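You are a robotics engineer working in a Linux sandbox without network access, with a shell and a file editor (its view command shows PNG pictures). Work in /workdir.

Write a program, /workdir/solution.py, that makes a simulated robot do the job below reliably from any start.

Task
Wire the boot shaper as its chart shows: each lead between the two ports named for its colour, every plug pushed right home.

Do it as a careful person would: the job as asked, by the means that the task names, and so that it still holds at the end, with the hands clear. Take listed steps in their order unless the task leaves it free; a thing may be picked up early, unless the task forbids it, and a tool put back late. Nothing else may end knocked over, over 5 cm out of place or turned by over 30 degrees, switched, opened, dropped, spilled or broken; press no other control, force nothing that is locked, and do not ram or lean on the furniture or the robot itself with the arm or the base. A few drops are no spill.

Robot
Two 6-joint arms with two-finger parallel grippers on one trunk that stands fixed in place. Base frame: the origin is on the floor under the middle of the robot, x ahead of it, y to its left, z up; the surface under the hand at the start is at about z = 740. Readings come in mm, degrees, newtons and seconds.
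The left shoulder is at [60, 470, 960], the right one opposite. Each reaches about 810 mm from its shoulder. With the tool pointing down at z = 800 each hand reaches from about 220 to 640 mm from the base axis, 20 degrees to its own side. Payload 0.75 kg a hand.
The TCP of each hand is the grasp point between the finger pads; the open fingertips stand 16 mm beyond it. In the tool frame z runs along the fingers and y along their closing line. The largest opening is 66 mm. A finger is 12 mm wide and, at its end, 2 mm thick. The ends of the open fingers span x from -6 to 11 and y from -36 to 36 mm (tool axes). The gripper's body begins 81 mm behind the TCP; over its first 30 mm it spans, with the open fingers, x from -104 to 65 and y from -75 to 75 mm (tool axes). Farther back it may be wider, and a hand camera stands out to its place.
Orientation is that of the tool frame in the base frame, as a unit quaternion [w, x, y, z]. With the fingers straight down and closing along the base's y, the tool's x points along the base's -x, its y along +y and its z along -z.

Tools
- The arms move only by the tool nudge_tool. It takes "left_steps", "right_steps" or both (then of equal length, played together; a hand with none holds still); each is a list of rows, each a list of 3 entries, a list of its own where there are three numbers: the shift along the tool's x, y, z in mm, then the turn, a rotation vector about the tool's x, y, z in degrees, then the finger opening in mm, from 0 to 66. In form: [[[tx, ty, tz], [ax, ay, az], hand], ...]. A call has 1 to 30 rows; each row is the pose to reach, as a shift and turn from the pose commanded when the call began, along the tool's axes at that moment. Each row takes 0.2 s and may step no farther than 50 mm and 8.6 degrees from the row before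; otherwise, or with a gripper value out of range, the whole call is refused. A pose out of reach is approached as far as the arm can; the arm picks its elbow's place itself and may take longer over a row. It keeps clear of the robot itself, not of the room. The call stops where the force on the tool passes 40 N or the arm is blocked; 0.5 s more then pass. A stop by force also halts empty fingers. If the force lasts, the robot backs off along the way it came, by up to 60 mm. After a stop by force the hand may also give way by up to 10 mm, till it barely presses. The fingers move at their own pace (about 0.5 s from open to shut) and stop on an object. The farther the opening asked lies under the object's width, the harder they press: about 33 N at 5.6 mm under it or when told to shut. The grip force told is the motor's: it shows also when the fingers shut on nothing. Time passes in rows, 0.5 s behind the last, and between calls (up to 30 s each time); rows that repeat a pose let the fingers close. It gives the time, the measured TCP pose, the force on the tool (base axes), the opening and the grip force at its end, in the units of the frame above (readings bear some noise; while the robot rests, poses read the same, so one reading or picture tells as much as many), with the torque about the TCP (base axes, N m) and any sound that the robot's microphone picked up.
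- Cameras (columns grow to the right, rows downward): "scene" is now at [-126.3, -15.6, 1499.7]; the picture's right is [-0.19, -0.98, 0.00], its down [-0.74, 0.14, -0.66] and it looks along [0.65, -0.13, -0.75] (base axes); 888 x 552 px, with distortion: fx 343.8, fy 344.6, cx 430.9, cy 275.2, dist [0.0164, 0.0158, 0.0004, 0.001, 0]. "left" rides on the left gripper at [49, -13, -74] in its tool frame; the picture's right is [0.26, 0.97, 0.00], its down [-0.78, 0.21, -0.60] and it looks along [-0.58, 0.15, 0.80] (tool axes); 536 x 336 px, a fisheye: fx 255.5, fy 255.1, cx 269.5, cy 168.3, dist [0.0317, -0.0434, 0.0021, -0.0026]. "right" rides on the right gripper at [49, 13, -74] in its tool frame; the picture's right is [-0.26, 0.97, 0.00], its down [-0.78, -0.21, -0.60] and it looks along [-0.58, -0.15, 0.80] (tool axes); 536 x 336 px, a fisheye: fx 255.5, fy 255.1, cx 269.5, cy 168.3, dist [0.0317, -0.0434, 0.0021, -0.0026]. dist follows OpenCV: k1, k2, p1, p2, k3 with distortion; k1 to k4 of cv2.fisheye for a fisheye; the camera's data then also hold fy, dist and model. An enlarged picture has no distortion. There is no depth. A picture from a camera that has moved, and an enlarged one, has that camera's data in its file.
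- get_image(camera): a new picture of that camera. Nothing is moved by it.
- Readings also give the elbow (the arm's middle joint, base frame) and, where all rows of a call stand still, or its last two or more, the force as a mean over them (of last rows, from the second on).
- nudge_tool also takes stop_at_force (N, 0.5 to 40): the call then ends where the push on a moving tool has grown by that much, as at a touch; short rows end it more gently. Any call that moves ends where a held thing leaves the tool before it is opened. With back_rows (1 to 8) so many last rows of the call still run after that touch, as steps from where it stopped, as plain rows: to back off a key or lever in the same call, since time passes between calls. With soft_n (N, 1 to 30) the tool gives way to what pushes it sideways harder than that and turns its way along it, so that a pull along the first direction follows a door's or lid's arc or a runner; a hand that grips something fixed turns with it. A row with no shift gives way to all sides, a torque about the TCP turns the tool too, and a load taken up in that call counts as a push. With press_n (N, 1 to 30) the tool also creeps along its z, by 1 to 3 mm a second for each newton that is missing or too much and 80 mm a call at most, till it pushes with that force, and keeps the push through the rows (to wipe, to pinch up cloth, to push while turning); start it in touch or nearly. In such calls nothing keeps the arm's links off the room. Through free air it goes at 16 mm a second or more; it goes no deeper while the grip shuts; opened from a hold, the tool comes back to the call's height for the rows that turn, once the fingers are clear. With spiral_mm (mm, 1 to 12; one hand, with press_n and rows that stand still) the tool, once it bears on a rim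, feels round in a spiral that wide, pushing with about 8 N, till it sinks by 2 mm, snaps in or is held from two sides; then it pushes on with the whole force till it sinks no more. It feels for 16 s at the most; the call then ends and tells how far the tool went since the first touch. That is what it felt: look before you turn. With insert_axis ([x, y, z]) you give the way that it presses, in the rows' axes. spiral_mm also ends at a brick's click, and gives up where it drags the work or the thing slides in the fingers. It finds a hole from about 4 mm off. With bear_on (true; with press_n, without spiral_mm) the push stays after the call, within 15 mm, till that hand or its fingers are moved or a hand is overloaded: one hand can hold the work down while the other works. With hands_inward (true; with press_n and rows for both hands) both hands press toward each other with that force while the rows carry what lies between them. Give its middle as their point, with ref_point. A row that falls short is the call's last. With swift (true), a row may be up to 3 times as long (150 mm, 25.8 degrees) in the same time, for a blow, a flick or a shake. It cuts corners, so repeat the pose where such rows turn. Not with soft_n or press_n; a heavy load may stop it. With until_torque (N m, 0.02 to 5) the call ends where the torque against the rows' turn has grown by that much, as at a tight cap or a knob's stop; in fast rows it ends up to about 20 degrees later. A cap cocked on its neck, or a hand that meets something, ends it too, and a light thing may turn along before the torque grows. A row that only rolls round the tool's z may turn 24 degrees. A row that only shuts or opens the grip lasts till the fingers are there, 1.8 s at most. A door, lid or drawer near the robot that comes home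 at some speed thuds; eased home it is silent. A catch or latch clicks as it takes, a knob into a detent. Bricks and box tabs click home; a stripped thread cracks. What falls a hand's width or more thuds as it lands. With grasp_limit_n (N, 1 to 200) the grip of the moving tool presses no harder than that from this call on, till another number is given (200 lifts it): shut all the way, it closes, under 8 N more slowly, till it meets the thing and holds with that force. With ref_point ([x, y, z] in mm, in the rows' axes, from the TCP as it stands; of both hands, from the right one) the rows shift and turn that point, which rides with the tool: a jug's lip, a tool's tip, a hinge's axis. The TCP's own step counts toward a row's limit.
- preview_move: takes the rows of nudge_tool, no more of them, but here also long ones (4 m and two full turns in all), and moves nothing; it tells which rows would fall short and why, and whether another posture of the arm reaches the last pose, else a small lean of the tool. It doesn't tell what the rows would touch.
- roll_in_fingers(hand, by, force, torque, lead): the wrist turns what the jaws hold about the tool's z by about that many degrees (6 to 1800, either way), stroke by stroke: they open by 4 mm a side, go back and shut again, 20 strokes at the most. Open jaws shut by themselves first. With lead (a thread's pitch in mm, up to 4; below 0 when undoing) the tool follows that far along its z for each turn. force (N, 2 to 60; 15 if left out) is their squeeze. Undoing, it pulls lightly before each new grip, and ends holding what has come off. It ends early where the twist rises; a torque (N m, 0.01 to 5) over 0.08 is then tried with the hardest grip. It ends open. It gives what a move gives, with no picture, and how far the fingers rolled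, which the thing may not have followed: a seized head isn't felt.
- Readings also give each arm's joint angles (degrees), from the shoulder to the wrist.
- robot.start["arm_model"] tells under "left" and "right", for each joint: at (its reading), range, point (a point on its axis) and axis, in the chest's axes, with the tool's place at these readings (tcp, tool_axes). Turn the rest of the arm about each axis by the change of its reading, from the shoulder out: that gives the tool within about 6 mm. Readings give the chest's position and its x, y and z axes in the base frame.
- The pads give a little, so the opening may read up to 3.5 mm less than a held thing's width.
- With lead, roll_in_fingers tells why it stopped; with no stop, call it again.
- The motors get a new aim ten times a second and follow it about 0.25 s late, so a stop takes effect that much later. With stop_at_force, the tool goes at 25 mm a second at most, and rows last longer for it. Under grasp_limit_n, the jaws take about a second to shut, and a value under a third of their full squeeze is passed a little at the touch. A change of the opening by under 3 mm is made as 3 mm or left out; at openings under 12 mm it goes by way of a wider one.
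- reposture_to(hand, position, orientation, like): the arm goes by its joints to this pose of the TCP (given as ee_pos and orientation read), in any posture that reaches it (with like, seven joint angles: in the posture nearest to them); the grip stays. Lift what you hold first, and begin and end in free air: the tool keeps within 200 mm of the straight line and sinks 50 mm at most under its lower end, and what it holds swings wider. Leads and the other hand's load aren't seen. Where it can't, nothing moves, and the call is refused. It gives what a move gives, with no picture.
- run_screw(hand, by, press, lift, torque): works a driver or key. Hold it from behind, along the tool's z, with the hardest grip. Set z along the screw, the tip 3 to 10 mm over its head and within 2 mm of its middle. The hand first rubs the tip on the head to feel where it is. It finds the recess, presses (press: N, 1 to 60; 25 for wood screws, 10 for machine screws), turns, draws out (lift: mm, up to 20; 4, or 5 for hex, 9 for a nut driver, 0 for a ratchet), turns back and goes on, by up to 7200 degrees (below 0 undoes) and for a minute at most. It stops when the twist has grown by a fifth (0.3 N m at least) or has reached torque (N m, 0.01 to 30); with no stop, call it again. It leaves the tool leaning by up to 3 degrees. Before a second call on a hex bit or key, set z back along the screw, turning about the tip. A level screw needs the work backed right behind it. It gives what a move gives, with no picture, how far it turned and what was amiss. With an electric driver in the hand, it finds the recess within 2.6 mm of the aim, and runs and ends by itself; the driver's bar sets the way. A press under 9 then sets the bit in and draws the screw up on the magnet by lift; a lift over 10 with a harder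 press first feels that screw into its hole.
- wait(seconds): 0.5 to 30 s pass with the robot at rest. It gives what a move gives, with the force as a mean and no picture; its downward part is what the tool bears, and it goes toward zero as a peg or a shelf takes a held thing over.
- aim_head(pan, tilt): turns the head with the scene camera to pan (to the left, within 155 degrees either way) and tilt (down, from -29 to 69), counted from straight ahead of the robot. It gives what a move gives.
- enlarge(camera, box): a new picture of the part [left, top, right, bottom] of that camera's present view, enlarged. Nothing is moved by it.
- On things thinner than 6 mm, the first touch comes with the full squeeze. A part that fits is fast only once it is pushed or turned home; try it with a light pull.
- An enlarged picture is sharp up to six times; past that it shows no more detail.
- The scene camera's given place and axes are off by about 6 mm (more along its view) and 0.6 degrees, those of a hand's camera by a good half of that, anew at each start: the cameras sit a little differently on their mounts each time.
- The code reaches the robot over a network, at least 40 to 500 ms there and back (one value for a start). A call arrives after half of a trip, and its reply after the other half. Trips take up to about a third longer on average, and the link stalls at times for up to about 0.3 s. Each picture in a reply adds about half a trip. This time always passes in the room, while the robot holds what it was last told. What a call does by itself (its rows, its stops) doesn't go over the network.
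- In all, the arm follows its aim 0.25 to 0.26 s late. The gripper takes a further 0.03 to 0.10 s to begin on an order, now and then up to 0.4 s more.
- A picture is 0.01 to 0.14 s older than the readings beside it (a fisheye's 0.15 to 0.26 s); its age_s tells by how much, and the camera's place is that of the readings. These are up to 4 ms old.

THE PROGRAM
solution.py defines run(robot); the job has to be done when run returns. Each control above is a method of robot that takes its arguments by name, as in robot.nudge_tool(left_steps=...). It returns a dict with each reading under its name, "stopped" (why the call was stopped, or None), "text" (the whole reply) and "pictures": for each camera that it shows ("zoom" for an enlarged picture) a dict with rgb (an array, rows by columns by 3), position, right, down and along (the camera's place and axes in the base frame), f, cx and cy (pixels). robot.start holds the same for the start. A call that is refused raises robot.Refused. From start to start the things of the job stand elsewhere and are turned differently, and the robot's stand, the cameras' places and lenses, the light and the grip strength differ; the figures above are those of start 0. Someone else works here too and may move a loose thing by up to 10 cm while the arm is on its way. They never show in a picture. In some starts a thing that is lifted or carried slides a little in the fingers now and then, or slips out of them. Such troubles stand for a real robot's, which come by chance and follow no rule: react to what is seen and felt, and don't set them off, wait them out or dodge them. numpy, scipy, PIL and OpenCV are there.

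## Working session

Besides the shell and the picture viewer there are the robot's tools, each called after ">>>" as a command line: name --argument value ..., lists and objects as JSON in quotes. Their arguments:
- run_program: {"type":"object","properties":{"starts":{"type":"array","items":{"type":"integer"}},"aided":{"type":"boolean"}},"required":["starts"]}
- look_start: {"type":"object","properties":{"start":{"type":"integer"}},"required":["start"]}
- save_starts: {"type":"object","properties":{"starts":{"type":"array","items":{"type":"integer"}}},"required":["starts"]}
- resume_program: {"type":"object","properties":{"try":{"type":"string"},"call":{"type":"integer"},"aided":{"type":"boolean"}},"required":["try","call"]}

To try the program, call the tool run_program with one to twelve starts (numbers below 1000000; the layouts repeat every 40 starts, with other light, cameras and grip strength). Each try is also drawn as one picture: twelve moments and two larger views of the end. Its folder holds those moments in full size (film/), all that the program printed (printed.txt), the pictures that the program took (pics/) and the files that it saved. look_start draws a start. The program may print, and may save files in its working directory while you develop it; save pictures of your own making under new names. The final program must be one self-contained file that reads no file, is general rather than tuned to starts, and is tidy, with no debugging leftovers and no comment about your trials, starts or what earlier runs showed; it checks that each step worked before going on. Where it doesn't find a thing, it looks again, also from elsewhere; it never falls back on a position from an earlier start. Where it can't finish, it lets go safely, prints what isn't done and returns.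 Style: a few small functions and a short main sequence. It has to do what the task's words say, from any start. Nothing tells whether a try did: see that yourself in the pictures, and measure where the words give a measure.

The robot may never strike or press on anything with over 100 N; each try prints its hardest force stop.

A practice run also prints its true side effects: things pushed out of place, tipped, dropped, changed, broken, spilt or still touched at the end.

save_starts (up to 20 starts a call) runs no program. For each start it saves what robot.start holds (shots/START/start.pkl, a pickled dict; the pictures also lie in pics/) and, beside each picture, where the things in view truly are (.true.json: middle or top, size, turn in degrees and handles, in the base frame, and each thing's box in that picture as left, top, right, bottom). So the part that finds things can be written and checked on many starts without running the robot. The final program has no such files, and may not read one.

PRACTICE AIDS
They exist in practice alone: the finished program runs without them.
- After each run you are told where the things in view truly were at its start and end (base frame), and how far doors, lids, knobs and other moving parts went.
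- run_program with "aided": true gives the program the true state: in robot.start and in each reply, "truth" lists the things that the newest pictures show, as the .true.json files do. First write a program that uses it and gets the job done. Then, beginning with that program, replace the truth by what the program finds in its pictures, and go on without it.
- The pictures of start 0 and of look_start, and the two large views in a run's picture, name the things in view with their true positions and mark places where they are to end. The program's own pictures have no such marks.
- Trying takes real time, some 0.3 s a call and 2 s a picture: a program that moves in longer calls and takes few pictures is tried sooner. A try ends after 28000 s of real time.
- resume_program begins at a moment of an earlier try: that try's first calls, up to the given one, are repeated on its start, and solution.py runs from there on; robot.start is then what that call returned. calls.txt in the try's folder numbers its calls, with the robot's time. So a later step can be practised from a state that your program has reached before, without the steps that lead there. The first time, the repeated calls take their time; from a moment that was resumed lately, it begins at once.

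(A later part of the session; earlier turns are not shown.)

```bash
cd /workdir && cat src/40_arm.py src/50_cell.py
```

```text
# ---------------------------------------------------------------- the arms

SHOULDERS = {"left": np.array([60.0, 470.0, 960.0]), "right": np.array([60.0, -470.0, 960.0])}
UPPER_ARM, FOREARM, HAND_LENGTH = np.array([59.55, 0.0, 300.0]), 300.0, 199.8
JOINT_RANGES = np.array([(-170, 170), (-95, 66), (25, 160), (-168, 168), (14, 118), (-168, 168)])
JOINT_PLAY = np.array([0.14, 1.1, 0.35, 0.12, 0.2, 0.12])
JOINT_STIFFNESS = np.array([3.0, 3.3, 6.5, 1.3, 2.2, 1.0])  # N m to a degree


def forward(hand, q):
    upper = about(2, q[0]) @ about(1, q[1])
    fore = upper @ about(1, q[2] - 90)
    R = fore @ about(0, q[3]) @ about(1, q[4]) @ about(0, q[5]) @ about(1, 90)
    return Pose(SHOULDERS[hand] + upper @ UPPER_ARM + FOREARM * fore[:, 0] + HAND_LENGTH * R[:, 2], R)


def inverse(hand, pose):
    """Joint angles for a tool pose, elbow up and wrist bent one way; None out of reach."""
    x, y, z = pose.p - HAND_LENGTH * pose.R[:, 2] - SHOULDERS[hand]
    out, upper = np.hypot(x, y), np.linalg.norm(UPPER_ARM)
    span = np.hypot(out, z)
    cosine = (upper ** 2 + span ** 2 - FOREARM ** 2) / (2 * upper * span)
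    if abs(cosine) > 1:
        return None
    lean = np.arctan2(out, z) - np.arccos(cosine)
    waist, shoulder, fore = np.degrees([np.arctan2(y, x), lean - np.arctan2(UPPER_ARM[0], UPPER_ARM[2]),
                                        np.arctan2(out - upper * np.sin(lean), z - upper * np.cos(lean))])
    M = (about(2, waist) @ about(1, fore - 90)).T @ pose.R @ about(1, -90)
    wrist = np.arctan2(M[1, 0], -M[2, 0]), np.arccos(np.clip(M[0, 0], -1, 1)), np.arctan2(M[0, 1], M[0, 2])
    return np.r_[waist, shoulder, fore - shoulder, np.degrees(wrist)]


def between(a, b, t):
    return Pose(a.p + t * (b.p - a.p), a.R @ turn(t * turn_vector(a.R.T @ b.R)))


def rows_between(hand, a, b, step):
    """Joint angles from a to b, so close that the tool goes at most step mm and 8 degrees each time."""
    for count in range(1, 400):
        rows = np.linspace(a, b, count + 1)
        poses = (forward(hand, q) for q in rows)
        if all(np.linalg.norm(n.p - m.p) < step and np.trace(m.R.T @ n.R) > 2.981 for m, n in pairwise(poses)):
            break
    return list(rows[1:])


def levers(hand, q):
    """How far the TCP goes for a degree of each joint."""
    return np.array([forward(hand, q + 0.01 * e).p - forward(hand, q).p for e in np.eye(6)]) * 100


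def reach(hand, q, point):
    """These joint angles with the wrist's kept and the others changed to bring the TCP to the point."""
    for _ in range(4):
        J = levers(hand, q)[:3]
        q = q + np.r_[np.linalg.solve(J @ J.T + 0.3 * np.eye(3), J @ (point - forward(hand, q).p)), 0, 0, 0]
        q = np.clip(q, *JOINT_RANGES.T)
    return q


def route_over(hand, a, b, height):
    """Joint angles that lift the TCP to this height, take it straight across as the wrist turns, and lower it."""
    start, end = forward(hand, a).p, forward(hand, b).p
    knots = np.array([(*start, 0), (*start[:2], max(start[2], height), 0),
                      (*end[:2], max(end[2], height), 1), (*end, 1)])
    scale = np.r_[np.full(3, 1 / 25), np.abs(b - a).max() / 6]
    rows = np.vstack([np.linspace(m, n, int(np.linalg.norm((n - m) * scale) + 1.99))[1:] for m, n in pairwise(knots)])
    return [reach(hand, a + row[3] * (b - a), row[:3]) for row in rows[:-1]] + [b]


class Trouble(Exception):
    """A step did not work."""


class Arm:
    """One arm. Its joints sag and trail their commands, so each move leads them by what was last seen of that."""

    def __init__(self, robot, hand):
        self.robot, self.hand, self.snapped = robot, hand, False
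        self.read(robot.start)
        self.aim, self.opening = self.joints, 66.0
        self.sag, self.camera_error = np.zeros(6), np.zeros(3)

    def read(self, reply):
        w, x, y, z = reply[self.hand + "_orientation"]
        self.pose = Pose(reply[self.hand + "_ee_pos"], Rotation.from_quat([x, y, z, w]).as_matrix())
        self.joints = inverse(self.hand, self.pose)
        self.gap = reply[self.hand + "_finger_gap"]
        self.reply = self.listen(reply)

    def listen(self, reply):
        """A plug snaps as it goes home and pops as it leaves."""
        snap, pop = (reply["text"].rfind(sound) for sound in ("snap", "pop"))
        self.snapped = snap > pop or snap == pop and self.snapped
        return reply

    def solve(self, pose):
        joints = inverse(self.hand, pose)
        if joints is None:
            raise Trouble(f"out of the {self.hand} arm's reach")
        return joints

    def command(self, aims, step=40.0, **options):
        """Plays joint commands in rows of at most step mm. False if a call was stopped."""
        rows = [row for a, b in zip([self.aim, *aims], aims) for row in rows_between(self.hand, a, b, step)]
        rows += rows[-1:] * 2
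        for first in range(0, len(rows), 30):
            origin = forward(self.hand, self.aim).inv
            poses = [origin @ forward(self.hand, q) for q in rows[first:first + 30]]
            steps = [[pose.p.tolist(), turn_vector(pose.R).tolist(), float(self.opening)] for pose in poses]
            self.read(self.robot.nudge_tool(**{self.hand + "_steps": steps}, **options))
            if self.reply["stopped"]:
                self.aim = self.joints + self.sag
                return False
            self.aim = rows[first:first + 30][-1]
        return True

    def follow(self, route, step=40.0, free=True):
        """Moves through these joint angles. In free air it must get there; otherwise it may end at a touch."""
        aims, play = [], np.clip(self.aim - self.joints - self.sag, -1.5 * JOINT_PLAY - 0.1, 1.5 * JOINT_PLAY + 0.1)
        for last, q in pairwise([self.joints, *route]):
            moving = np.abs(q - last) > 0.06
            play = np.where(moving, np.sign(q - last) * JOINT_PLAY, play)
            aims.append(q + self.sag + play)
        through = self.command(aims, step)
        if free:
            if not through or np.linalg.norm(self.pose.p - forward(self.hand, route[-1]).p) > 35:
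                raise Trouble(f"the {self.hand} arm was held up")
            if "out of reach" not in self.reply["text"] and np.abs(route[-1] - self.joints).max() < 4:
                self.sag = np.clip(self.sag + 0.7 * moving * (route[-1] - self.joints), -2.5, 2.5)

    def glide(self, goal, step=20.0, free=True):
        """Moves the tool straight to goal."""
        change = self.pose.inv @ goal
        count = int(max(np.linalg.norm(change.p) / step, np.linalg.norm(turn_vector(change.R)) / 5)) + 1
        self.follow([self.solve(between(self.pose, goal, t)) for t in np.linspace(0, 1, count + 1)[1:]], free=free)

    def touch_down(self, pose, rise=UP):
        """Lowers the tool along this line to the pose and on, step by step, till the bench holds it; then eases off."""
        self.glide(pose.shifted(rise), step=5, free=False)
        for _ in range(7):
            last, aim = self.pose, self.aim
            if not self.command([aim + self.solve(last.shifted(-5 * rise)) - self.joints]):
                break
            if last.p[2] - self.pose.p[2] < 2.3 or self.reply[self.hand + "_contact_force"][2] > 20:
                self.command([aim])
                break

    def relax(self):
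        """Stops bearing on what the tool touches."""
        self.command([self.joints + self.sag])

    def push(self, pose, force, ease=True):
        """Bears for a second on what is at this pose, leading each joint by what it yields under the force."""
        rest = self.solve(pose)
        torques = np.degrees(levers(self.hand, rest) @ force) / 1000
        lead = torques / JOINT_STIFFNESS + JOINT_PLAY * np.tanh(3 * torques)
        self.command([rest + self.sag + lead] * 5 + [rest + self.sag] * ease, step=15.0)

    def settle(self, pose):
        """Commands the pose outright, which is close by, so that the command is known again."""
        like = self.reply[self.hand + "_joint angles"]
        orientation = np.roll(Rotation.from_matrix(pose.R).as_quat(), 1).tolist()
        self.read(self.robot.reposture_to(hand=self.hand, position=pose.p.tolist(), orientation=orientation, like=like))
        self.aim = self.solve(pose)

    def grip(self, opening, squeeze=200):
        self.opening = opening
        if not self.command([self.aim], grasp_limit_n=squeeze):
            self.command([self.aim])

    def look(self, box=(150, 0, 390, 260)):
        """This part of the hand camera's view, enlarged; without a box, all of it."""
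        reply = self.robot.enlarge(camera=self.hand, box=list(box)) if box else self.robot.get_image(camera=self.hand)
        return View(self.listen(reply)["pictures"]["zoom" if box else self.hand], -self.pose.R @ self.camera_error)

    def fingers(self):
        return [self.pose(part) for part, _ in finger_shape(self.gap, 50.0)]

    def calibrate(self):
        """Finds how the camera sits, from where it shows the open fingertips."""
        view, shape = self.look((70, 0, 470, 250)), finger_shape(self.gap)
        guesses = [self.pose @ Pose(shift) for shift in (np.zeros(3), *4 * np.eye(3), *-4 * np.eye(3))]
        tries = [fit(view, shape, guess, (3, 3, 3, 0.3, 0.3, 0.3), keep=lambda points: points[:, 2] > -12)
                 for guess in guesses]
        self.camera_error = self.pose.inv(max(tries, key=lambda found: found[1].sum())[0].p)


# ---------------------------------------------------------------- what is known of the bench

AHEAD = Pose((540, 50, BENCH))


def hand_points(opening):
    """Points all over the hand, in the tool's frame, and the extra room that each should have."""
    fingers = [(3 + sx * (5 + 0.35 * d), sy * (opening / 2 + y), 16 - d) for d in (0, 10, 22, 36, 50, 70)
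               for y in (0, 3 + min(0.45 * d, 20)) for sx in (-1, 1) for sy in (-1, 1)]
    rail, mount = ((-24, 24), (-76, 76), (-100, -74)), ((-112, -20), (-23, 23), (-135, -92))
    camera, wrist = ((42, 66), (-26, 26), (-96, -70)), ((-32, 32), (-32, 32), (-210, -100))
    body = [point for block in (rail, mount, camera, wrist)
            for point in product(*(np.linspace(a, b, (b - a) // 33 + 2) for a, b in block))]
    return np.array(fingers + body), np.r_[np.zeros(len(fingers)), np.full(len(body), 5.0)]


def parking(hand):
    return Pose((300, np.sign(SHOULDERS[hand][1]) * 440, 1040), axes((-1, 0, 0), -UP))


def ray_gap(view, a, b):
    """How far point b lies from the line of sight to point a."""
    return np.linalg.norm(np.cross(unit(a - view.pose.p), b - view.pose.p))


def at_height(view, points, z):
    """Where the lines of sight to these points have this height."""
    return points + (view.pose.p - points) * (z - points[..., 2:]) / (view.pose.p[2] - points[..., 2:])


class Cell:
    """The arms, the rig, the ports whose plugs are home, and the plugs and cables last seen lying about."""

    def __init__(self, robot):
        self.robot = robot
        self.arms = {hand: Arm(robot, hand) for hand in HANDS}
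        self.rig, self.wide, self.view = AHEAD, None, None
        self.shift, self.shifts = np.zeros(3), []
        self.filled, self.covered, self.loose, self.cables = {}, {}, {}, {}
        self.tries, self.clearings = dict.fromkeys(CHART, 0), dict.fromkeys(CHART, 0)
        self.misses, self.taken, self.bad_spots = [], [], []

    def port(self, name):
        return self.rig @ Pose((*PORTS[name], DECK))

    def expect(self, arm, name):
        """Where this arm, whose readings are off, will find the port, going by those that it filled in the same row."""
        errors = [other.error for other in self.filled.values()
                  if other.arm is arm and abs(PORTS[other.port][0] - PORTS[name][0]) < 50]
        return self.port(name).shifted(np.sum(errors, 0) / (len(errors) + 0.3))

    def open_ports(self, colour):
        return [name for name in CHART[colour] if name not in self.filled]

    def due_ports(self, colour):
        """The ports that this lead may go into now.

        A finished lead sags over the port that it spans, so that one is filled before. The switch's lead is fastened at
        the far port first, lest it come to lie over the hand.
        """
        ports = self.open_ports(colour)
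        if colour not in SPANNED:
            return ports[-1:]
        return [port for port in ports if SPANNED[colour] in self.filled or port in SPANNED.values()]

    def anchor(self, colour):
        """Where the lead is already fast, or None."""
        return next((self.port(name).p for name in CHART[colour] if name in self.filled), None)

    def room(self, points):
        """How far each point stays off the rig, the plugs in it and the robot's platform."""
        posts = [(x - 8, x + 8, y - 8, y + 8, DECK + 55) for name, (x, y) in PORTS.items() if name in self.filled]
        boxes = np.array([((x0, y0, -99), (x1, y1, top)) for x0, x1, y0, y1, top in SOLIDS + posts])
        platform = np.maximum(points[..., 0] - PLATFORM_EDGE, points[..., 2] - PLATFORM_TOP)
        return np.minimum(clearance(self.rig.inv(points), boxes), platform)

    def bench(self, z):
        """A grid over the part of the bench where the leads can be."""
        x, y = self.rig.p[:2].round()
        return plane((max(PLATFORM_EDGE - 30, x - 330), y - 580), (x + 110, y + 580), z)

    def travel(self, arm, goal, load=None):
        """Takes the tool to goal over the obstacles; with a load, whose far end is this point, as low as it can."""
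        points = np.vstack([hand_points(arm.opening)[0], np.zeros(3) if load is None else load])

        def cost(height):
            rooms = np.array([self.room(forward(arm.hand, q)(points)).min() for q in routes[height]])
            return 3 * (np.maximum(25 - rooms, 0) ** 2).sum() + height

        heights = range(920 if load is None else 840, 1030, 25)
        routes = {height: route_over(arm.hand, arm.joints, arm.solve(goal), height) for height in heights}
        arm.follow(routes[min(routes, key=cost)], step=45.0)

    def park(self, arm):
        pose = parking(arm.hand)
        if np.linalg.norm(arm.pose.p - pose.p) > 30:
            sag = arm.sag
            self.travel(arm, pose)
            arm.settle(pose)
            arm.sag = sag

    def clear(self):
        for arm in self.arms.values():
            self.park(arm)

    def prepare(self):
        self.clear()
        for arm in self.arms.values():
            arm.calibrate()
        self.find_rig()

    def enlarge(self, low, high):
        """The head camera's view between these corners."""
        box = np.r_[np.maximum(low, 0), np.minimum(high, self.wide.rgb.shape[1::-1])].astype(int).tolist()
        return View(self.robot.enlarge(camera="scene", box=box)["pictures"]["zoom"], self.shift)

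    def find_rig(self):
        for pan, tilt in ((0, 55), (-12, 48), (12, 48)):
            self.robot.aim_head(pan=pan, tilt=tilt)
            self.wide = View(self.robot.get_image(camera="scene")["pictures"]["scene"])
            names = sorted(PORTS, key=lambda name: name != "START")
            self.rig, contrasts = match_rig(self.wide, AHEAD, (60, 100, 0, 0, 0, 3), names)
            if (contrasts > 0.2).sum() >= 7:
                return
        raise Trouble("the boot shaper was not found")

    def survey(self):
        """Looks over the bench from the head, whose view is shifted to agree with what the hands have seen so far."""
        self.clear()
        if self.shifts:
            change = np.median(self.shifts, 0) * (1, 1, 0) - self.shift
            self.shift = self.shift + change
            self.rig, self.wide.pose = self.rig.shifted(change), self.wide.pose.shifted(change)
        x, y, z = self.rig.p
        corners = self.wide.project(list(product((PLATFORM_EDGE, x + 110), (y - 600, y + 600), [z])))
        first, self.view = self.view is None, self.enlarge(corners.min(0), corners.max(0))
        if first:
            self.rig = match_rig(self.view, self.rig, (4, 4, 0, 0, 0, 1), list(PORTS))[0]
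        self.filled = {port: plug for port, plug in self.filled.items() if self.holds(port, plug.colour)}
        self.loose = {colour: self.candidates(self.view, colour)[:len(self.open_ports(colour))] for colour in CHART}
        self.cables = self.trace(self.view, self.bench(BENCH + 2))
        self.covered = {port: colour for port, colour in product(PORTS, SPANNED) if self.covers(colour, port)}

    def holds(self, port, colour):
        """Whether the plug still stands in its port, as far as the head can tell."""
        patch = list(product([-4], range(-12, 13, 3), range(2, 35, 4)))
        return colour == "black" or colour_count(self.view, self.port(port)(patch), colour) > 4

    def covers(self, colour, port):
        """Whether this lead, fast at one end, lies on another's open port and may yet be moved off it."""
        movable = len(self.open_ports(colour)) == 1 and self.clearings[colour] < 3
        free = port not in self.filled and port not in CHART[colour]
        return movable and free and colour_count(self.view, self.port(port)(rings(4, 8, 12, 16)), colour) > 2

    def trace(self, view, grid, hiding=()):
        """The maps of the cables over this grid."""
        coarse = grid[::4, ::4]
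        bare = np.minimum(self.room(coarse), self.room(at_height(view, coarse, BENCH + 35))) > 10
        for part in hiding:
            corners = hull(view, part)[1]
            bare &= [[outside(corners, uv, 12) for uv in row] for row in view.project(coarse)]
        bare = bare.repeat(4, 0).repeat(4, 1)[:grid.shape[0], :grid.shape[1]]
        return cable_maps(top_view(view, grid), bare, 90 if hiding else 350)

    def missed(self, colour, pose, within):
        """How often a hand has failed to see a plug here that points this way, give or take so many degrees."""
        return sum(np.linalg.norm(pose.p - other.p) < 15 and angle(pose.R[:, 0], other.R[:, 0]) <= within
                   for name, other in self.misses if name == colour)

    def candidates(self, view, colour):
        """What looks like a loose plug of this colour in a picture of the bench, the likeliest first."""
        if not self.open_ports(colour):
            return []
        fixed = [(self.port(name)((0, 0, z)), 18) for name in self.filled for z in (5, 20, 35)]
        fixed += [(self.port(name).p, 16) for name in PORTS if colour == "black"] + [(self.rig(BUTTON), 26)]
        found = []
        for score, pose in spot_plugs(view, colour, self.bench(BENCH + WIDTH[colour] / 2)):
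            on_deck = Pose(at_height(view, pose.p, pose.p[2] + DECK), pose.R)
            if self.room(on_deck.p - 12 * UP) < -2 and on_deck.p[0] > PLATFORM_EDGE:
                pose = on_deck
            if self.room(pose.p) > -4 and all(ray_gap(view, pose.p, point) > radius for point, radius in fixed):
                shaded = colour == "black" and self.room(pose.p) < 18
                found.append((score * 0.7 ** (self.missed(colour, pose, 180) + shaded), pose))
        return [pose for score, pose in sorted(found, key=lambda spot: -spot[0]) if score > 0.25]

    def examine(self, view, colour, guess):
        """The score and pose of a plug at guess. One whose mate is in a port may be standing on its pin's tip."""
        found = []
        for yaw, (roll, pitch) in product((0, 180), [(0, 0), (45, 0)] + [(0, 40)] * (self.anchor(colour) is not None)):
            z = guess.p[2] + pitch * (PIN[colour] + 10) / 72
            way = Pose(at_height(view, guess.p, z), guess.R @ about(2, yaw) @ turn((roll, pitch, 0)))
            pose, rating = sight(view, colour, swung(way))
            pose = Pose((*at_height(view, pose.p, z)[:2], guess.p[2]), level(pose).R)
            plain = rating[0] > (0.72 if colour == "black" else 0.6)
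            found.append((rating @ WEIGHTS * plain - 0.4 * self.missed(colour, pose, 45), pose))
        return max(found, key=lambda sighting: sighting[0])

    def confirm(self, colour, view=None):
        """Keeps those candidates that prove to be plugs, in the given picture or else in close-ups from the head."""
        plugs = []
        for guess in self.candidates(view or self.view, colour)[:7]:
            middle = self.wide.project(guess.p)
            score, pose = self.examine(view or self.enlarge(middle - (74, 46), middle + (74, 46)), colour, guess)
            if score > 2.7 and all(np.linalg.norm(pose.p - plug.p) > 12 for plug in plugs):
                plugs.append(pose)
            if len(plugs) == len(self.open_ports(colour)):
                break
        self.loose[colour] = plugs

    def search(self, colour):
        """Looks with the hands' cameras where the platform and the switch hide the bench from the head."""
        side = np.sign(sum(PORTS[name][1] for name in CHART[colour]) or 1)
        for y in side * np.array([400, 200, -200, -400]):
            arm = self.arms["left" if y > 0 else "right"]
            self.travel(arm, Pose((300, y, 930), axes((0, np.sign(y), 0), -UP)))
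            self.confirm(colour, arm.look((90, 0, 450, 230)))
            if abs(y) < 300:
                self.park(arm)
            if self.loose[colour]:
                break
```

```bash
cd /workdir && cat src/60_plan.py src/90_main.py
```

```text
# ---------------------------------------------------------------- planning

SPAN = 320.0  # a carried plug drags its mate along from this far
SLACK = 255.0  # how far from its port the other end of a lead can be carried
TETHER = 195.0  # and how near it is drawn when it is let go
BACK = 90.0
TILTS = (72, 55, 90)
BODY, NECK, CABLE, NOSE = 3, 23, 45, -24  # how far behind a plug's middle the fingers take it
PIVOT, LIMIT = 30.0, 700.0  # costs
PAD = np.array([3.0, 0.0, 9.5])


def cheapest(options):
    return min(options, key=lambda option: option[0], default=(np.inf, None))


class Grasp:
    """A way to take a lying plug: the angle from its pin to the fingers, the hand's yaw and roll, and where."""

    def __init__(self, colour, tilt=55, yaw=0, roll=0, rear=BODY):
        self.colour, self.tilt, self.rear, self.turned = colour, tilt, rear, 180 * (abs(yaw) > 90)
        self.pivotable = rear == BODY and not self.turned
        self.insertable = self.pivotable and tilt == 55 and abs(roll) < 20
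        self.kind = tilt, self.turned, self.pivotable, self.insertable
        width, skew = {BODY: WIDTH[colour], NOSE: 4.0}.get(rear, 7.0), np.radians(abs(abs(yaw) - self.turned))
        self.opening = width / np.cos(skew) + 12 * np.tan(skew) + (11 if rear == NOSE else 14)
        R = about(2, yaw) @ about(0, roll) @ about(1, tilt - 90) @ about(0, 180)
        tips = np.array(list(product((-2, 8), (-width / 2 - 3, width / 2 + 3), (16,)))) @ R.T
        self.tool = Pose((*((-rear, 0, 0) - R @ PAD)[:2], 2.5 - WIDTH[colour] / 2 - tips[:, 2].min()), R)
        self.points, self.margins = hand_points(self.opening)
        self.cost = (50 + 2 * abs(roll)) * skew + 1.5 * abs(roll) + 1.5 * abs(rear - BODY)

    @cached_property
    def squared(self):
        """The grasp once the fingers have squared the plug."""
        return Grasp(self.colour, self.tilt, self.turned, 0, self.rear)


@cache
def all_grasps(colour):
    slants = [*product((0, -15, 15, -30, 30), (0, -15, 15)), (0, -30), (0, 30)]
    ways = product(TILTS, (0, 180), slants, (BODY, NECK, CABLE, NOSE))
    grasps = [Grasp(colour, tilt, turned + yaw, roll, rear) for tilt, turned, (yaw, roll), rear in ways]
    return sorted(grasps, key=lambda grasp: grasp.cost)


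def strain(hand, tool, back=BACK):
    """The cost of the postures at this tool pose and on the way in along the fingers; infinite out of range."""
    postures = [inverse(hand, tool @ Pose((0, 0, -d))) for d in (0, back)]
    if any(q is None for q in postures) or np.abs(postures[0] - postures[1]).max() > 70:
        return np.inf
    spare = min(np.min([q - JOINT_RANGES[:, 0], JOINT_RANGES[:, 1] - q]) for q in postures)
    return np.inf if spare < 2 else 2 * max(14 - spare, 0)


def grasp_cost(cell, hand, target, grasp):
    """How awkward this grasp is on a plug, or a piece of cable, that lies so; infinite where it cannot be done."""
    tool = target @ grasp.tool
    cost = strain(hand, tool)
    if cost == np.inf:
        return cost
    points = tool(grasp.points)
    way = np.array([points, points - 40 * tool.R[:, 2]])
    rooms = cell.room(way) - grasp.margins
    if rooms.min() < -1 or (points[:, 2] - 2 * grasp.margins).min() < BENCH - 9:
        return np.inf
    others = [other((x, 0, 0)) for colour, plugs in cell.loose.items() for other in plugs
              if np.linalg.norm(other.p - target.p) > 8 for x in range(-20, 11 + int(PIN[colour]), 10)]
    crowding = max(14 - np.linalg.norm(points[:, None] - others, axis=2).min(), 0) if others else 0
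    repeats = sum(np.linalg.norm(tool.p - taken.p) < 15 and np.trace(tool.R.T @ taken.R) > 2.9 for taken in cell.taken)
    tightness = 4 * max(12 - rooms.min(), 0) + 25 * max(2 - rooms.min(), 0)
    return cost + grasp.cost + tightness + 6 * crowding + 120 * repeats


def adjusted(cell, hand, target, grasp, seen):
    """The best grasp of this kind, for which the hand need not turn much, on a target that proves to point as seen."""
    planned, target = target @ grasp.tool, Pose(target.p, seen.R)
    if angle(planned.R[:, 1], (target @ grasp.tool).R[:, 1]) < 6:
        return grasp
    options = []
    for other in all_grasps(grasp.colour):
        if other.kind == grasp.kind and (cost := grasp_cost(cell, hand, target, other)) < np.inf:
            change = np.abs(inverse(hand, target @ other.tool) - inverse(hand, planned)).max()
            if change < 110:
                options.append((cost + change / 2, other))
    if not options:
        raise Trouble("there is no room for the hand")
    return cheapest(options)[1]


def upright(disc, azimuth, gap=0.0):
    """A plug's pose over a port, its upper face toward a hand that points this way; at gap 0 it is home."""
    return Pose(disc((0, 0, HALF_BODY + gap)), axes(-disc.R[:, 2], -heading(azimuth)))


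def stance(cell, hand, port, held):
    """The cost and azimuth of the best way for this hand to put a plug, held so, into the port."""
    (points, margins), best = hand_points(28.0), (np.inf, None)
    for azimuth in range(-130, 131, 5):
        tool = upright(cell.port(port), azimuth) @ held.inv
        cost = strain(hand, tool, 110.0)
        if cost < np.inf:
            clear = (cell.room(tool(points)) - margins)[points[:, 2] < -10].min()
            cost += 3 * max(70 - inverse(hand, tool)[2], 0) + 3 * max(10 - clear, 0) + abs(azimuth) / 5
            best = cheapest([best, (cost if clear > -3 else np.inf, azimuth)])
    return best


def trailing(cell, plug, point, slack=SPAN):
    """Where a loose plug comes to lie when its mate is taken to the point, and the cost of that."""
    way = (plug.p - point) * (1, 1, 0)
    drag = np.linalg.norm(way) - slack
    if drag <= 0:
        return plug, 0.2 * max(-0.3 * slack - drag, 0)
    end = Pose(plug.p - drag * unit(way), axes(way, UP))
    return end, 0.15 * drag + 70 * (cell.room(np.linspace(plug.p, end.p, 8)[1:]).min() < 10)


Move = namedtuple("Move", "hand target grasp spot port by_cable", defaults=[False])


class Plan:
    """Weighs what to do next with a lead.

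    In a move, a hand takes a plug or the cable and goes to a spot on the bench, to a port, or by the one to the other.
    A lead that has to wait is only drawn aside, off the ports and the cables that it lies on.
    """

    def __init__(self, cell, colour, aside):
        due = [port for port in cell.due_ports(colour) if port not in cell.covered and not aside]
        self.cell, self.colour, self.anchor = cell, colour, cell.anchor(colour)
        self.ports, self.waiting = due or cell.open_ports(colour), not due
        self.pressing, self.slanted, self.steep = (Grasp(colour, tilt) for tilt in (45, 55, 90))
        self.stances = {}
        for port in self.ports:
            costs = {hand: stance(cell, hand, port, self.slanted.tool.inv)[0] for hand in HANDS}
            self.stances |= {(hand, port): cost - min(costs.values()) for hand, cost in costs.items() if cost < np.inf}

    def takes(self, target):
        """The cost, hand and grasp of the cheapest workable grasp of each kind."""
        kinds = {}
        for grasp, hand in product(all_grasps(self.colour), HANDS):
            kind = hand, grasp.kind
            best = kinds.get(kind, (np.inf,))
            if grasp.cost < best[0]:
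                kinds[kind] = cheapest([best, (grasp_cost(self.cell, hand, target, grasp), hand, grasp)])
        return [take for take in kinds.values() if take[0] < np.inf]

    def onward(self, hand, mate):
        """The cost and name of the best port for a plug in this hand, with what that does to the mate."""
        ways = []
        for port in self.ports:
            cost, point = self.stances.get((hand, port), np.inf), self.cell.port(port).p
            if mate and cost < np.inf:
                end, drag = trailing(self.cell, mate, point, TETHER)
                cost += drag + 2.5 * max(55 - self.cell.room(end.p), 0) + 2 * max(170 - distance(mate.p, point), 0)
            ways.append((cost, port))
        return cheapest(ways)

    def within(self, point, length):
        return self.anchor is None or distance(point, self.anchor) < length

    def free_points(self, room):
        """Points of the bench that have this much room and that the lead can reach."""
        grid = self.cell.bench(BENCH + WIDTH[self.colour] / 2)[:-170:22, ::30].reshape(-1, 3)
        grid = grid[(self.cell.room(grid) > room) & (grid[:, 0] > max(PLATFORM_EDGE + 80, self.cell.rig.p[0] - 280))]
        return [point for point in grid if self.within(point, SLACK)]

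    def places(self, plug, mate):
        """The cost of bringing the plug to each free point, its pose there in line with its cable, and the mate's."""
        cell = self.cell
        others = [other.p for plugs in cell.loose.values() for other in plugs if other is not plug] + cell.bad_spots
        covered = [cell.port(port).p for port, colour in cell.covered.items() if colour == self.colour and self.waiting]
        rest = [colour for colour in CHART if colour != self.colour]
        cables = np.vstack([cell.bench(BENCH)[sum(cell.cables[colour] for colour in rest) > 0][::10],
                            *(other((x, 0, 0)) for colour in rest for other in cell.loose[colour] for x in (0, 25))])
        for point in self.free_points(45):
            end, cost = trailing(cell, mate or plug @ Pose((-240, 0, 0)), point)
            tail = end.p if self.anchor is None else self.anchor
            cost = cost if self.anchor is None else 0.3 * max(180 - distance(point, tail), 0)
            cost += 0.08 * distance(point, plug.p) + 0.5 * max(80 - cell.room(point), 0)
            cost += sum(1.5 * max(70 - distance(point, other), 0) for other in others)
            cost += 1.5 * (40 - np.linalg.norm(cables - point, axis=1).min(initial=40))
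            cost += sum(4 * max(105 - angle((point - tail) * (1, 1, 0), port - tail), 0) for port in covered)
            if self.waiting and self.anchor is None:
                apart = np.linalg.norm(cables[:, None] - np.linspace(point, tail), axis=2).min(initial=60)
                cost += 5 * (60 - apart) + 2 * (SPAN - distance(point, tail))
            yield cost, Pose(point, axes((point - tail) * (1, 1, 0), UP)), mate and end

    def pivot(self, hand, places):
        """The cost, spot and port of the best way for this hand to swivel its plug on the bench and go on to a port."""
        best = (LIMIT, None, None)
        for cost, place, mate in places:
            onward, port = self.onward(hand, mate) if cost < best[0] else (np.inf, None)
            for yaw in range(-105, 106, 15):
                taut = 0 if self.anchor is None else distance(place.p, self.anchor) + 0.6 * abs(yaw) - SLACK + 20
                total = PIVOT + cost + onward + 0.3 * abs(yaw) + max(taut, 0)
                if total < best[0]:
                    laid = place @ Pose(R=about(2, yaw))
                    total += grasp_cost(self.cell, hand, laid, self.pressing)
                    best = cheapest([best, (total, laid @ self.pressing.tool, port)])
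        return best

    def prospect(self, plug, mate):
        """The cost of going on with a plug that is to lie so, which its cable may swing either way."""
        costs = np.full(3, 260 + 0.3 * min(abs(plug.p[1] - self.cell.port(port).p[1]) for port in self.ports))
        for hand in {hand for hand, _ in self.stances}:
            takes = [min(grasp_cost(self.cell, hand, plug @ Pose(R=about(2, yaw)), grasp) + extra
                         for grasp, extra in ((self.slanted, 0), (self.steep, PIVOT + 20))) for yaw in (-30, 0, 30)]
            costs = np.minimum(costs, self.onward(hand, mate)[0] + np.array(takes))
        return costs.mean()

    def insertion(self, plug, mate, takes, places):
        """The best move that ends with this plug in a port."""
        best = (LIMIT, None)
        for hand in {hand for hand, _ in self.stances}:
            onward, port = self.onward(hand, mate)
            ways = {"insertable": (onward, None, port), "pivotable": self.pivot(hand, places)}
            for kind, (cost, spot, port) in ways.items():
                best = cheapest([best] + [(cost + take, Move(hand, plug, grasp, spot, port))
                                          for take, by, grasp in takes if by == hand and getattr(grasp, kind)])
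        return best

    def relocation(self, plug, takes, places, limit):
        """The best move, under this cost, that lays the plug where the lead is easier to go on with."""
        best, easiest = (limit, None), cheapest(takes)[0]
        for cost, place, mate in places:
            if cost + easiest < best[0] and distance(place.p, plug.p) > 50 and self.within(place.p, TETHER + 10):
                cost += min(self.prospect(place, mate), self.prospect(mate, place) if mate else np.inf)
                for (take, hand, grasp), yaw in product(takes, (0, -25, 25, -50, 50)):
                    total, laid = cost + take + 0.5 * abs(yaw), place @ Pose(R=about(2, yaw))
                    if total < best[0]:
                        total += grasp_cost(self.cell, hand, laid, grasp.squared) - grasp.squared.cost
                        best = cheapest([best, (total, Move(hand, plug, grasp, laid @ grasp.squared.tool, None))])
        return best

    def plug_move(self):
        """The best move of one of the loose plugs, or None."""
        plugs, best, toll = self.cell.loose[self.colour], (LIMIT, None), 70 + 15 * self.cell.tries[self.colour]
        for plug in plugs:
            mate, takes = next((other for other in plugs if other is not plug), None), self.takes(plug)
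            if takes:
                places = sorted(self.places(plug, mate), key=lambda place: place[0])
                best = best if self.waiting else cheapest([best, self.insertion(plug, mate, takes, places)])
                cost, move = self.relocation(plug, takes, places, best[0] - toll if best[1] else LIMIT)
                best = (cost + toll, move) if move else best
        return best[1]

    def tug(self):
        """A move that takes the cable near a hidden or hemmed-in end and draws that end into the open; or None."""
        cell, plugs, best = self.cell, self.cell.loose[self.colour], (np.inf, None)
        points = cell.bench(BENCH + WIDTH[self.colour] / 2)[cell.cables[self.colour] > 0]
        if not len(points):
            return None
        if len(plugs) == len(cell.open_ports(self.colour)):
            end = plugs[cell.tries[self.colour] % len(plugs)].p
        else:
            known = [plug.p for plug in plugs] + ([] if self.anchor is None else [self.anchor])
            end = points[(cell.room(points) - sum(np.linalg.norm(points - point, axis=1) for point in known)).argmin()]
        shifts = [point - end for point in self.free_points(70) if distance(point, end) > 70]
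        shifts = sorted(shifts, key=np.linalg.norm)[:12]
        for piece in sorted(cable_poses(points), key=lambda piece: distance(piece.p, end)):
            far = (0.6 if self.anchor is None else 3) * abs(distance(piece.p, end) - 50)
            for (take, hand, grasp), shift in product(self.takes(piece) if far < best[0] else (), shifts):
                laid = piece.shifted(shift * (1, 1, 0))
                cost = far + take + 0.3 * np.linalg.norm(shift) + (90 - grasp.tilt)
                slack = self.within(laid.p, 190) or not self.within(piece.p, distance(laid.p, self.anchor))
                if cost < best[0] and grasp.rear == BODY and slack:
                    cost += grasp_cost(cell, hand, laid, grasp)
                    best = cheapest([best, (cost, Move(hand, piece, grasp, laid @ grasp.tool, None, True))])
        return best[1]


# ---------------------------------------------------------------- the job

MOST_MOVES = 50


def next_lead(cell):
    """The lead to work on: one side after the other, what lies on top first, the switch's lead last; trouble waits."""

    def rank(colour):
        side = [other for other in CHART if other == colour or SPANNED.get(colour) in CHART[other]]
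        above = [other for other in SPANNED if cell.open_ports(other)]
        covers = [(other, lead) for other, lead in product(above, side)
                  if other != lead and lies_over(cell.cables[other], cell.cables[lead])]
        return (cell.tries[colour] // 7 + 2 * (colour not in SPANNED),
                sum(len(cell.open_ports(lead)) for lead in side), len(cell.open_ports(colour)),
                sum(other not in side for other, _ in covers), sum(lead == colour for _, lead in covers))

    return min((colour for colour in CHART if cell.due_ports(colour)), key=rank)


def in_the_way(cell, colour):
    """The lead to be moved before this one, or None: the switch's if it lies on top, else one that covers the port."""
    if colour in SPANNED and cell.clearings["black"] < 3 and len(cell.open_ports("black")) == 2:
        if lies_over(cell.cables["black"], cell.cables[colour]):
            return "black"
    covers = [cell.covered.get(port) for port in cell.due_ports(colour)]
    return covers[0] if all(covers) else None


def choose_move(cell, colour, aside):
    """The next move for this lead, from the head's pictures or else from the hands'."""
    cell.confirm(colour)
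    plan, seen = Plan(cell, colour, aside), len(cell.loose[colour])
    if seen < len(cell.open_ports(colour)) == 2 and cell.tries[colour] % 3 and (move := plan.tug()):
        return move
    if not seen and (cell.tries[colour] % 3 != 1 or not plan.tug()):
        cell.search(colour)
    return plan.plug_move() or plan.tug()


def carry_out(cell, arm, move):
    colour = move.grasp.colour
    spot = (move.spot or move.target @ move.grasp.tool).shifted(pick(cell, arm, move))
    if not move.port:
        lift(arm)
        set_down(cell, arm, spot)
        return let_go(arm, colour)
    for flatten in (move.spot is not None, True):
        if flatten:
            lift(arm)
            set_down(cell, arm, spot)
            arm.grip(0)
        lift(arm)
        insertion = Insertion(cell, arm, colour, move.port)
        if insertion.see_hold():
            return insertion.run()
    cell.bad_spots.append(spot.p)
    raise Trouble("the plug lies askew in the fingers")


def recover(cell, arm, move):
    """Lays down what the hand still holds in the air, and clears the hand."""
    try:
        if arm.opening == 0 and arm.gap > 2 and arm.pose.p[2] > move.target.p[2] + 30:
            set_down(cell, arm, move.spot or move.target @ move.grasp.tool)
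    finally:
        let_go(arm, move.grasp.colour)


def advance(cell):
    """Takes one lead a step on."""
    colour = next_lead(cell)
    if other := in_the_way(cell, colour):
        colour = other
        cell.clearings[colour] += 1
    cell.tries[colour] += 1
    move = choose_move(cell, colour, aside=other == "black")
    if move is None:
        raise Trouble(f"no way to take the {colour} lead")
    try:
        carry_out(cell, cell.arms[move.hand], move)
    except (Trouble, cell.robot.Refused):
        recover(cell, cell.arms[move.hand], move)
        raise
    finally:
        cell.taken.append(move.target @ move.grasp.tool)


def attempt(step, cell):
    """Runs a step and tells whether it worked."""
    try:
        step(cell)
    except (Trouble, cell.robot.Refused) as trouble:
        print(f"A step failed: {trouble}")
        return False
    return True


def run(robot):
    cell = Cell(robot)
    if any(attempt(Cell.prepare, cell) for _ in range(2)):
        for _ in range(MOST_MOVES):
            if attempt(Cell.survey, cell):
                if len(cell.filled) == len(PORTS):
                    break
                attempt(advance, cell)
    attempt(Cell.clear, cell)
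    for colour, ports in CHART.items():
        for port in ports:
            if port not in cell.filled or not cell.filled[port].done:
                print(f"Not done: the {colour} lead is not home in {port}.")
```

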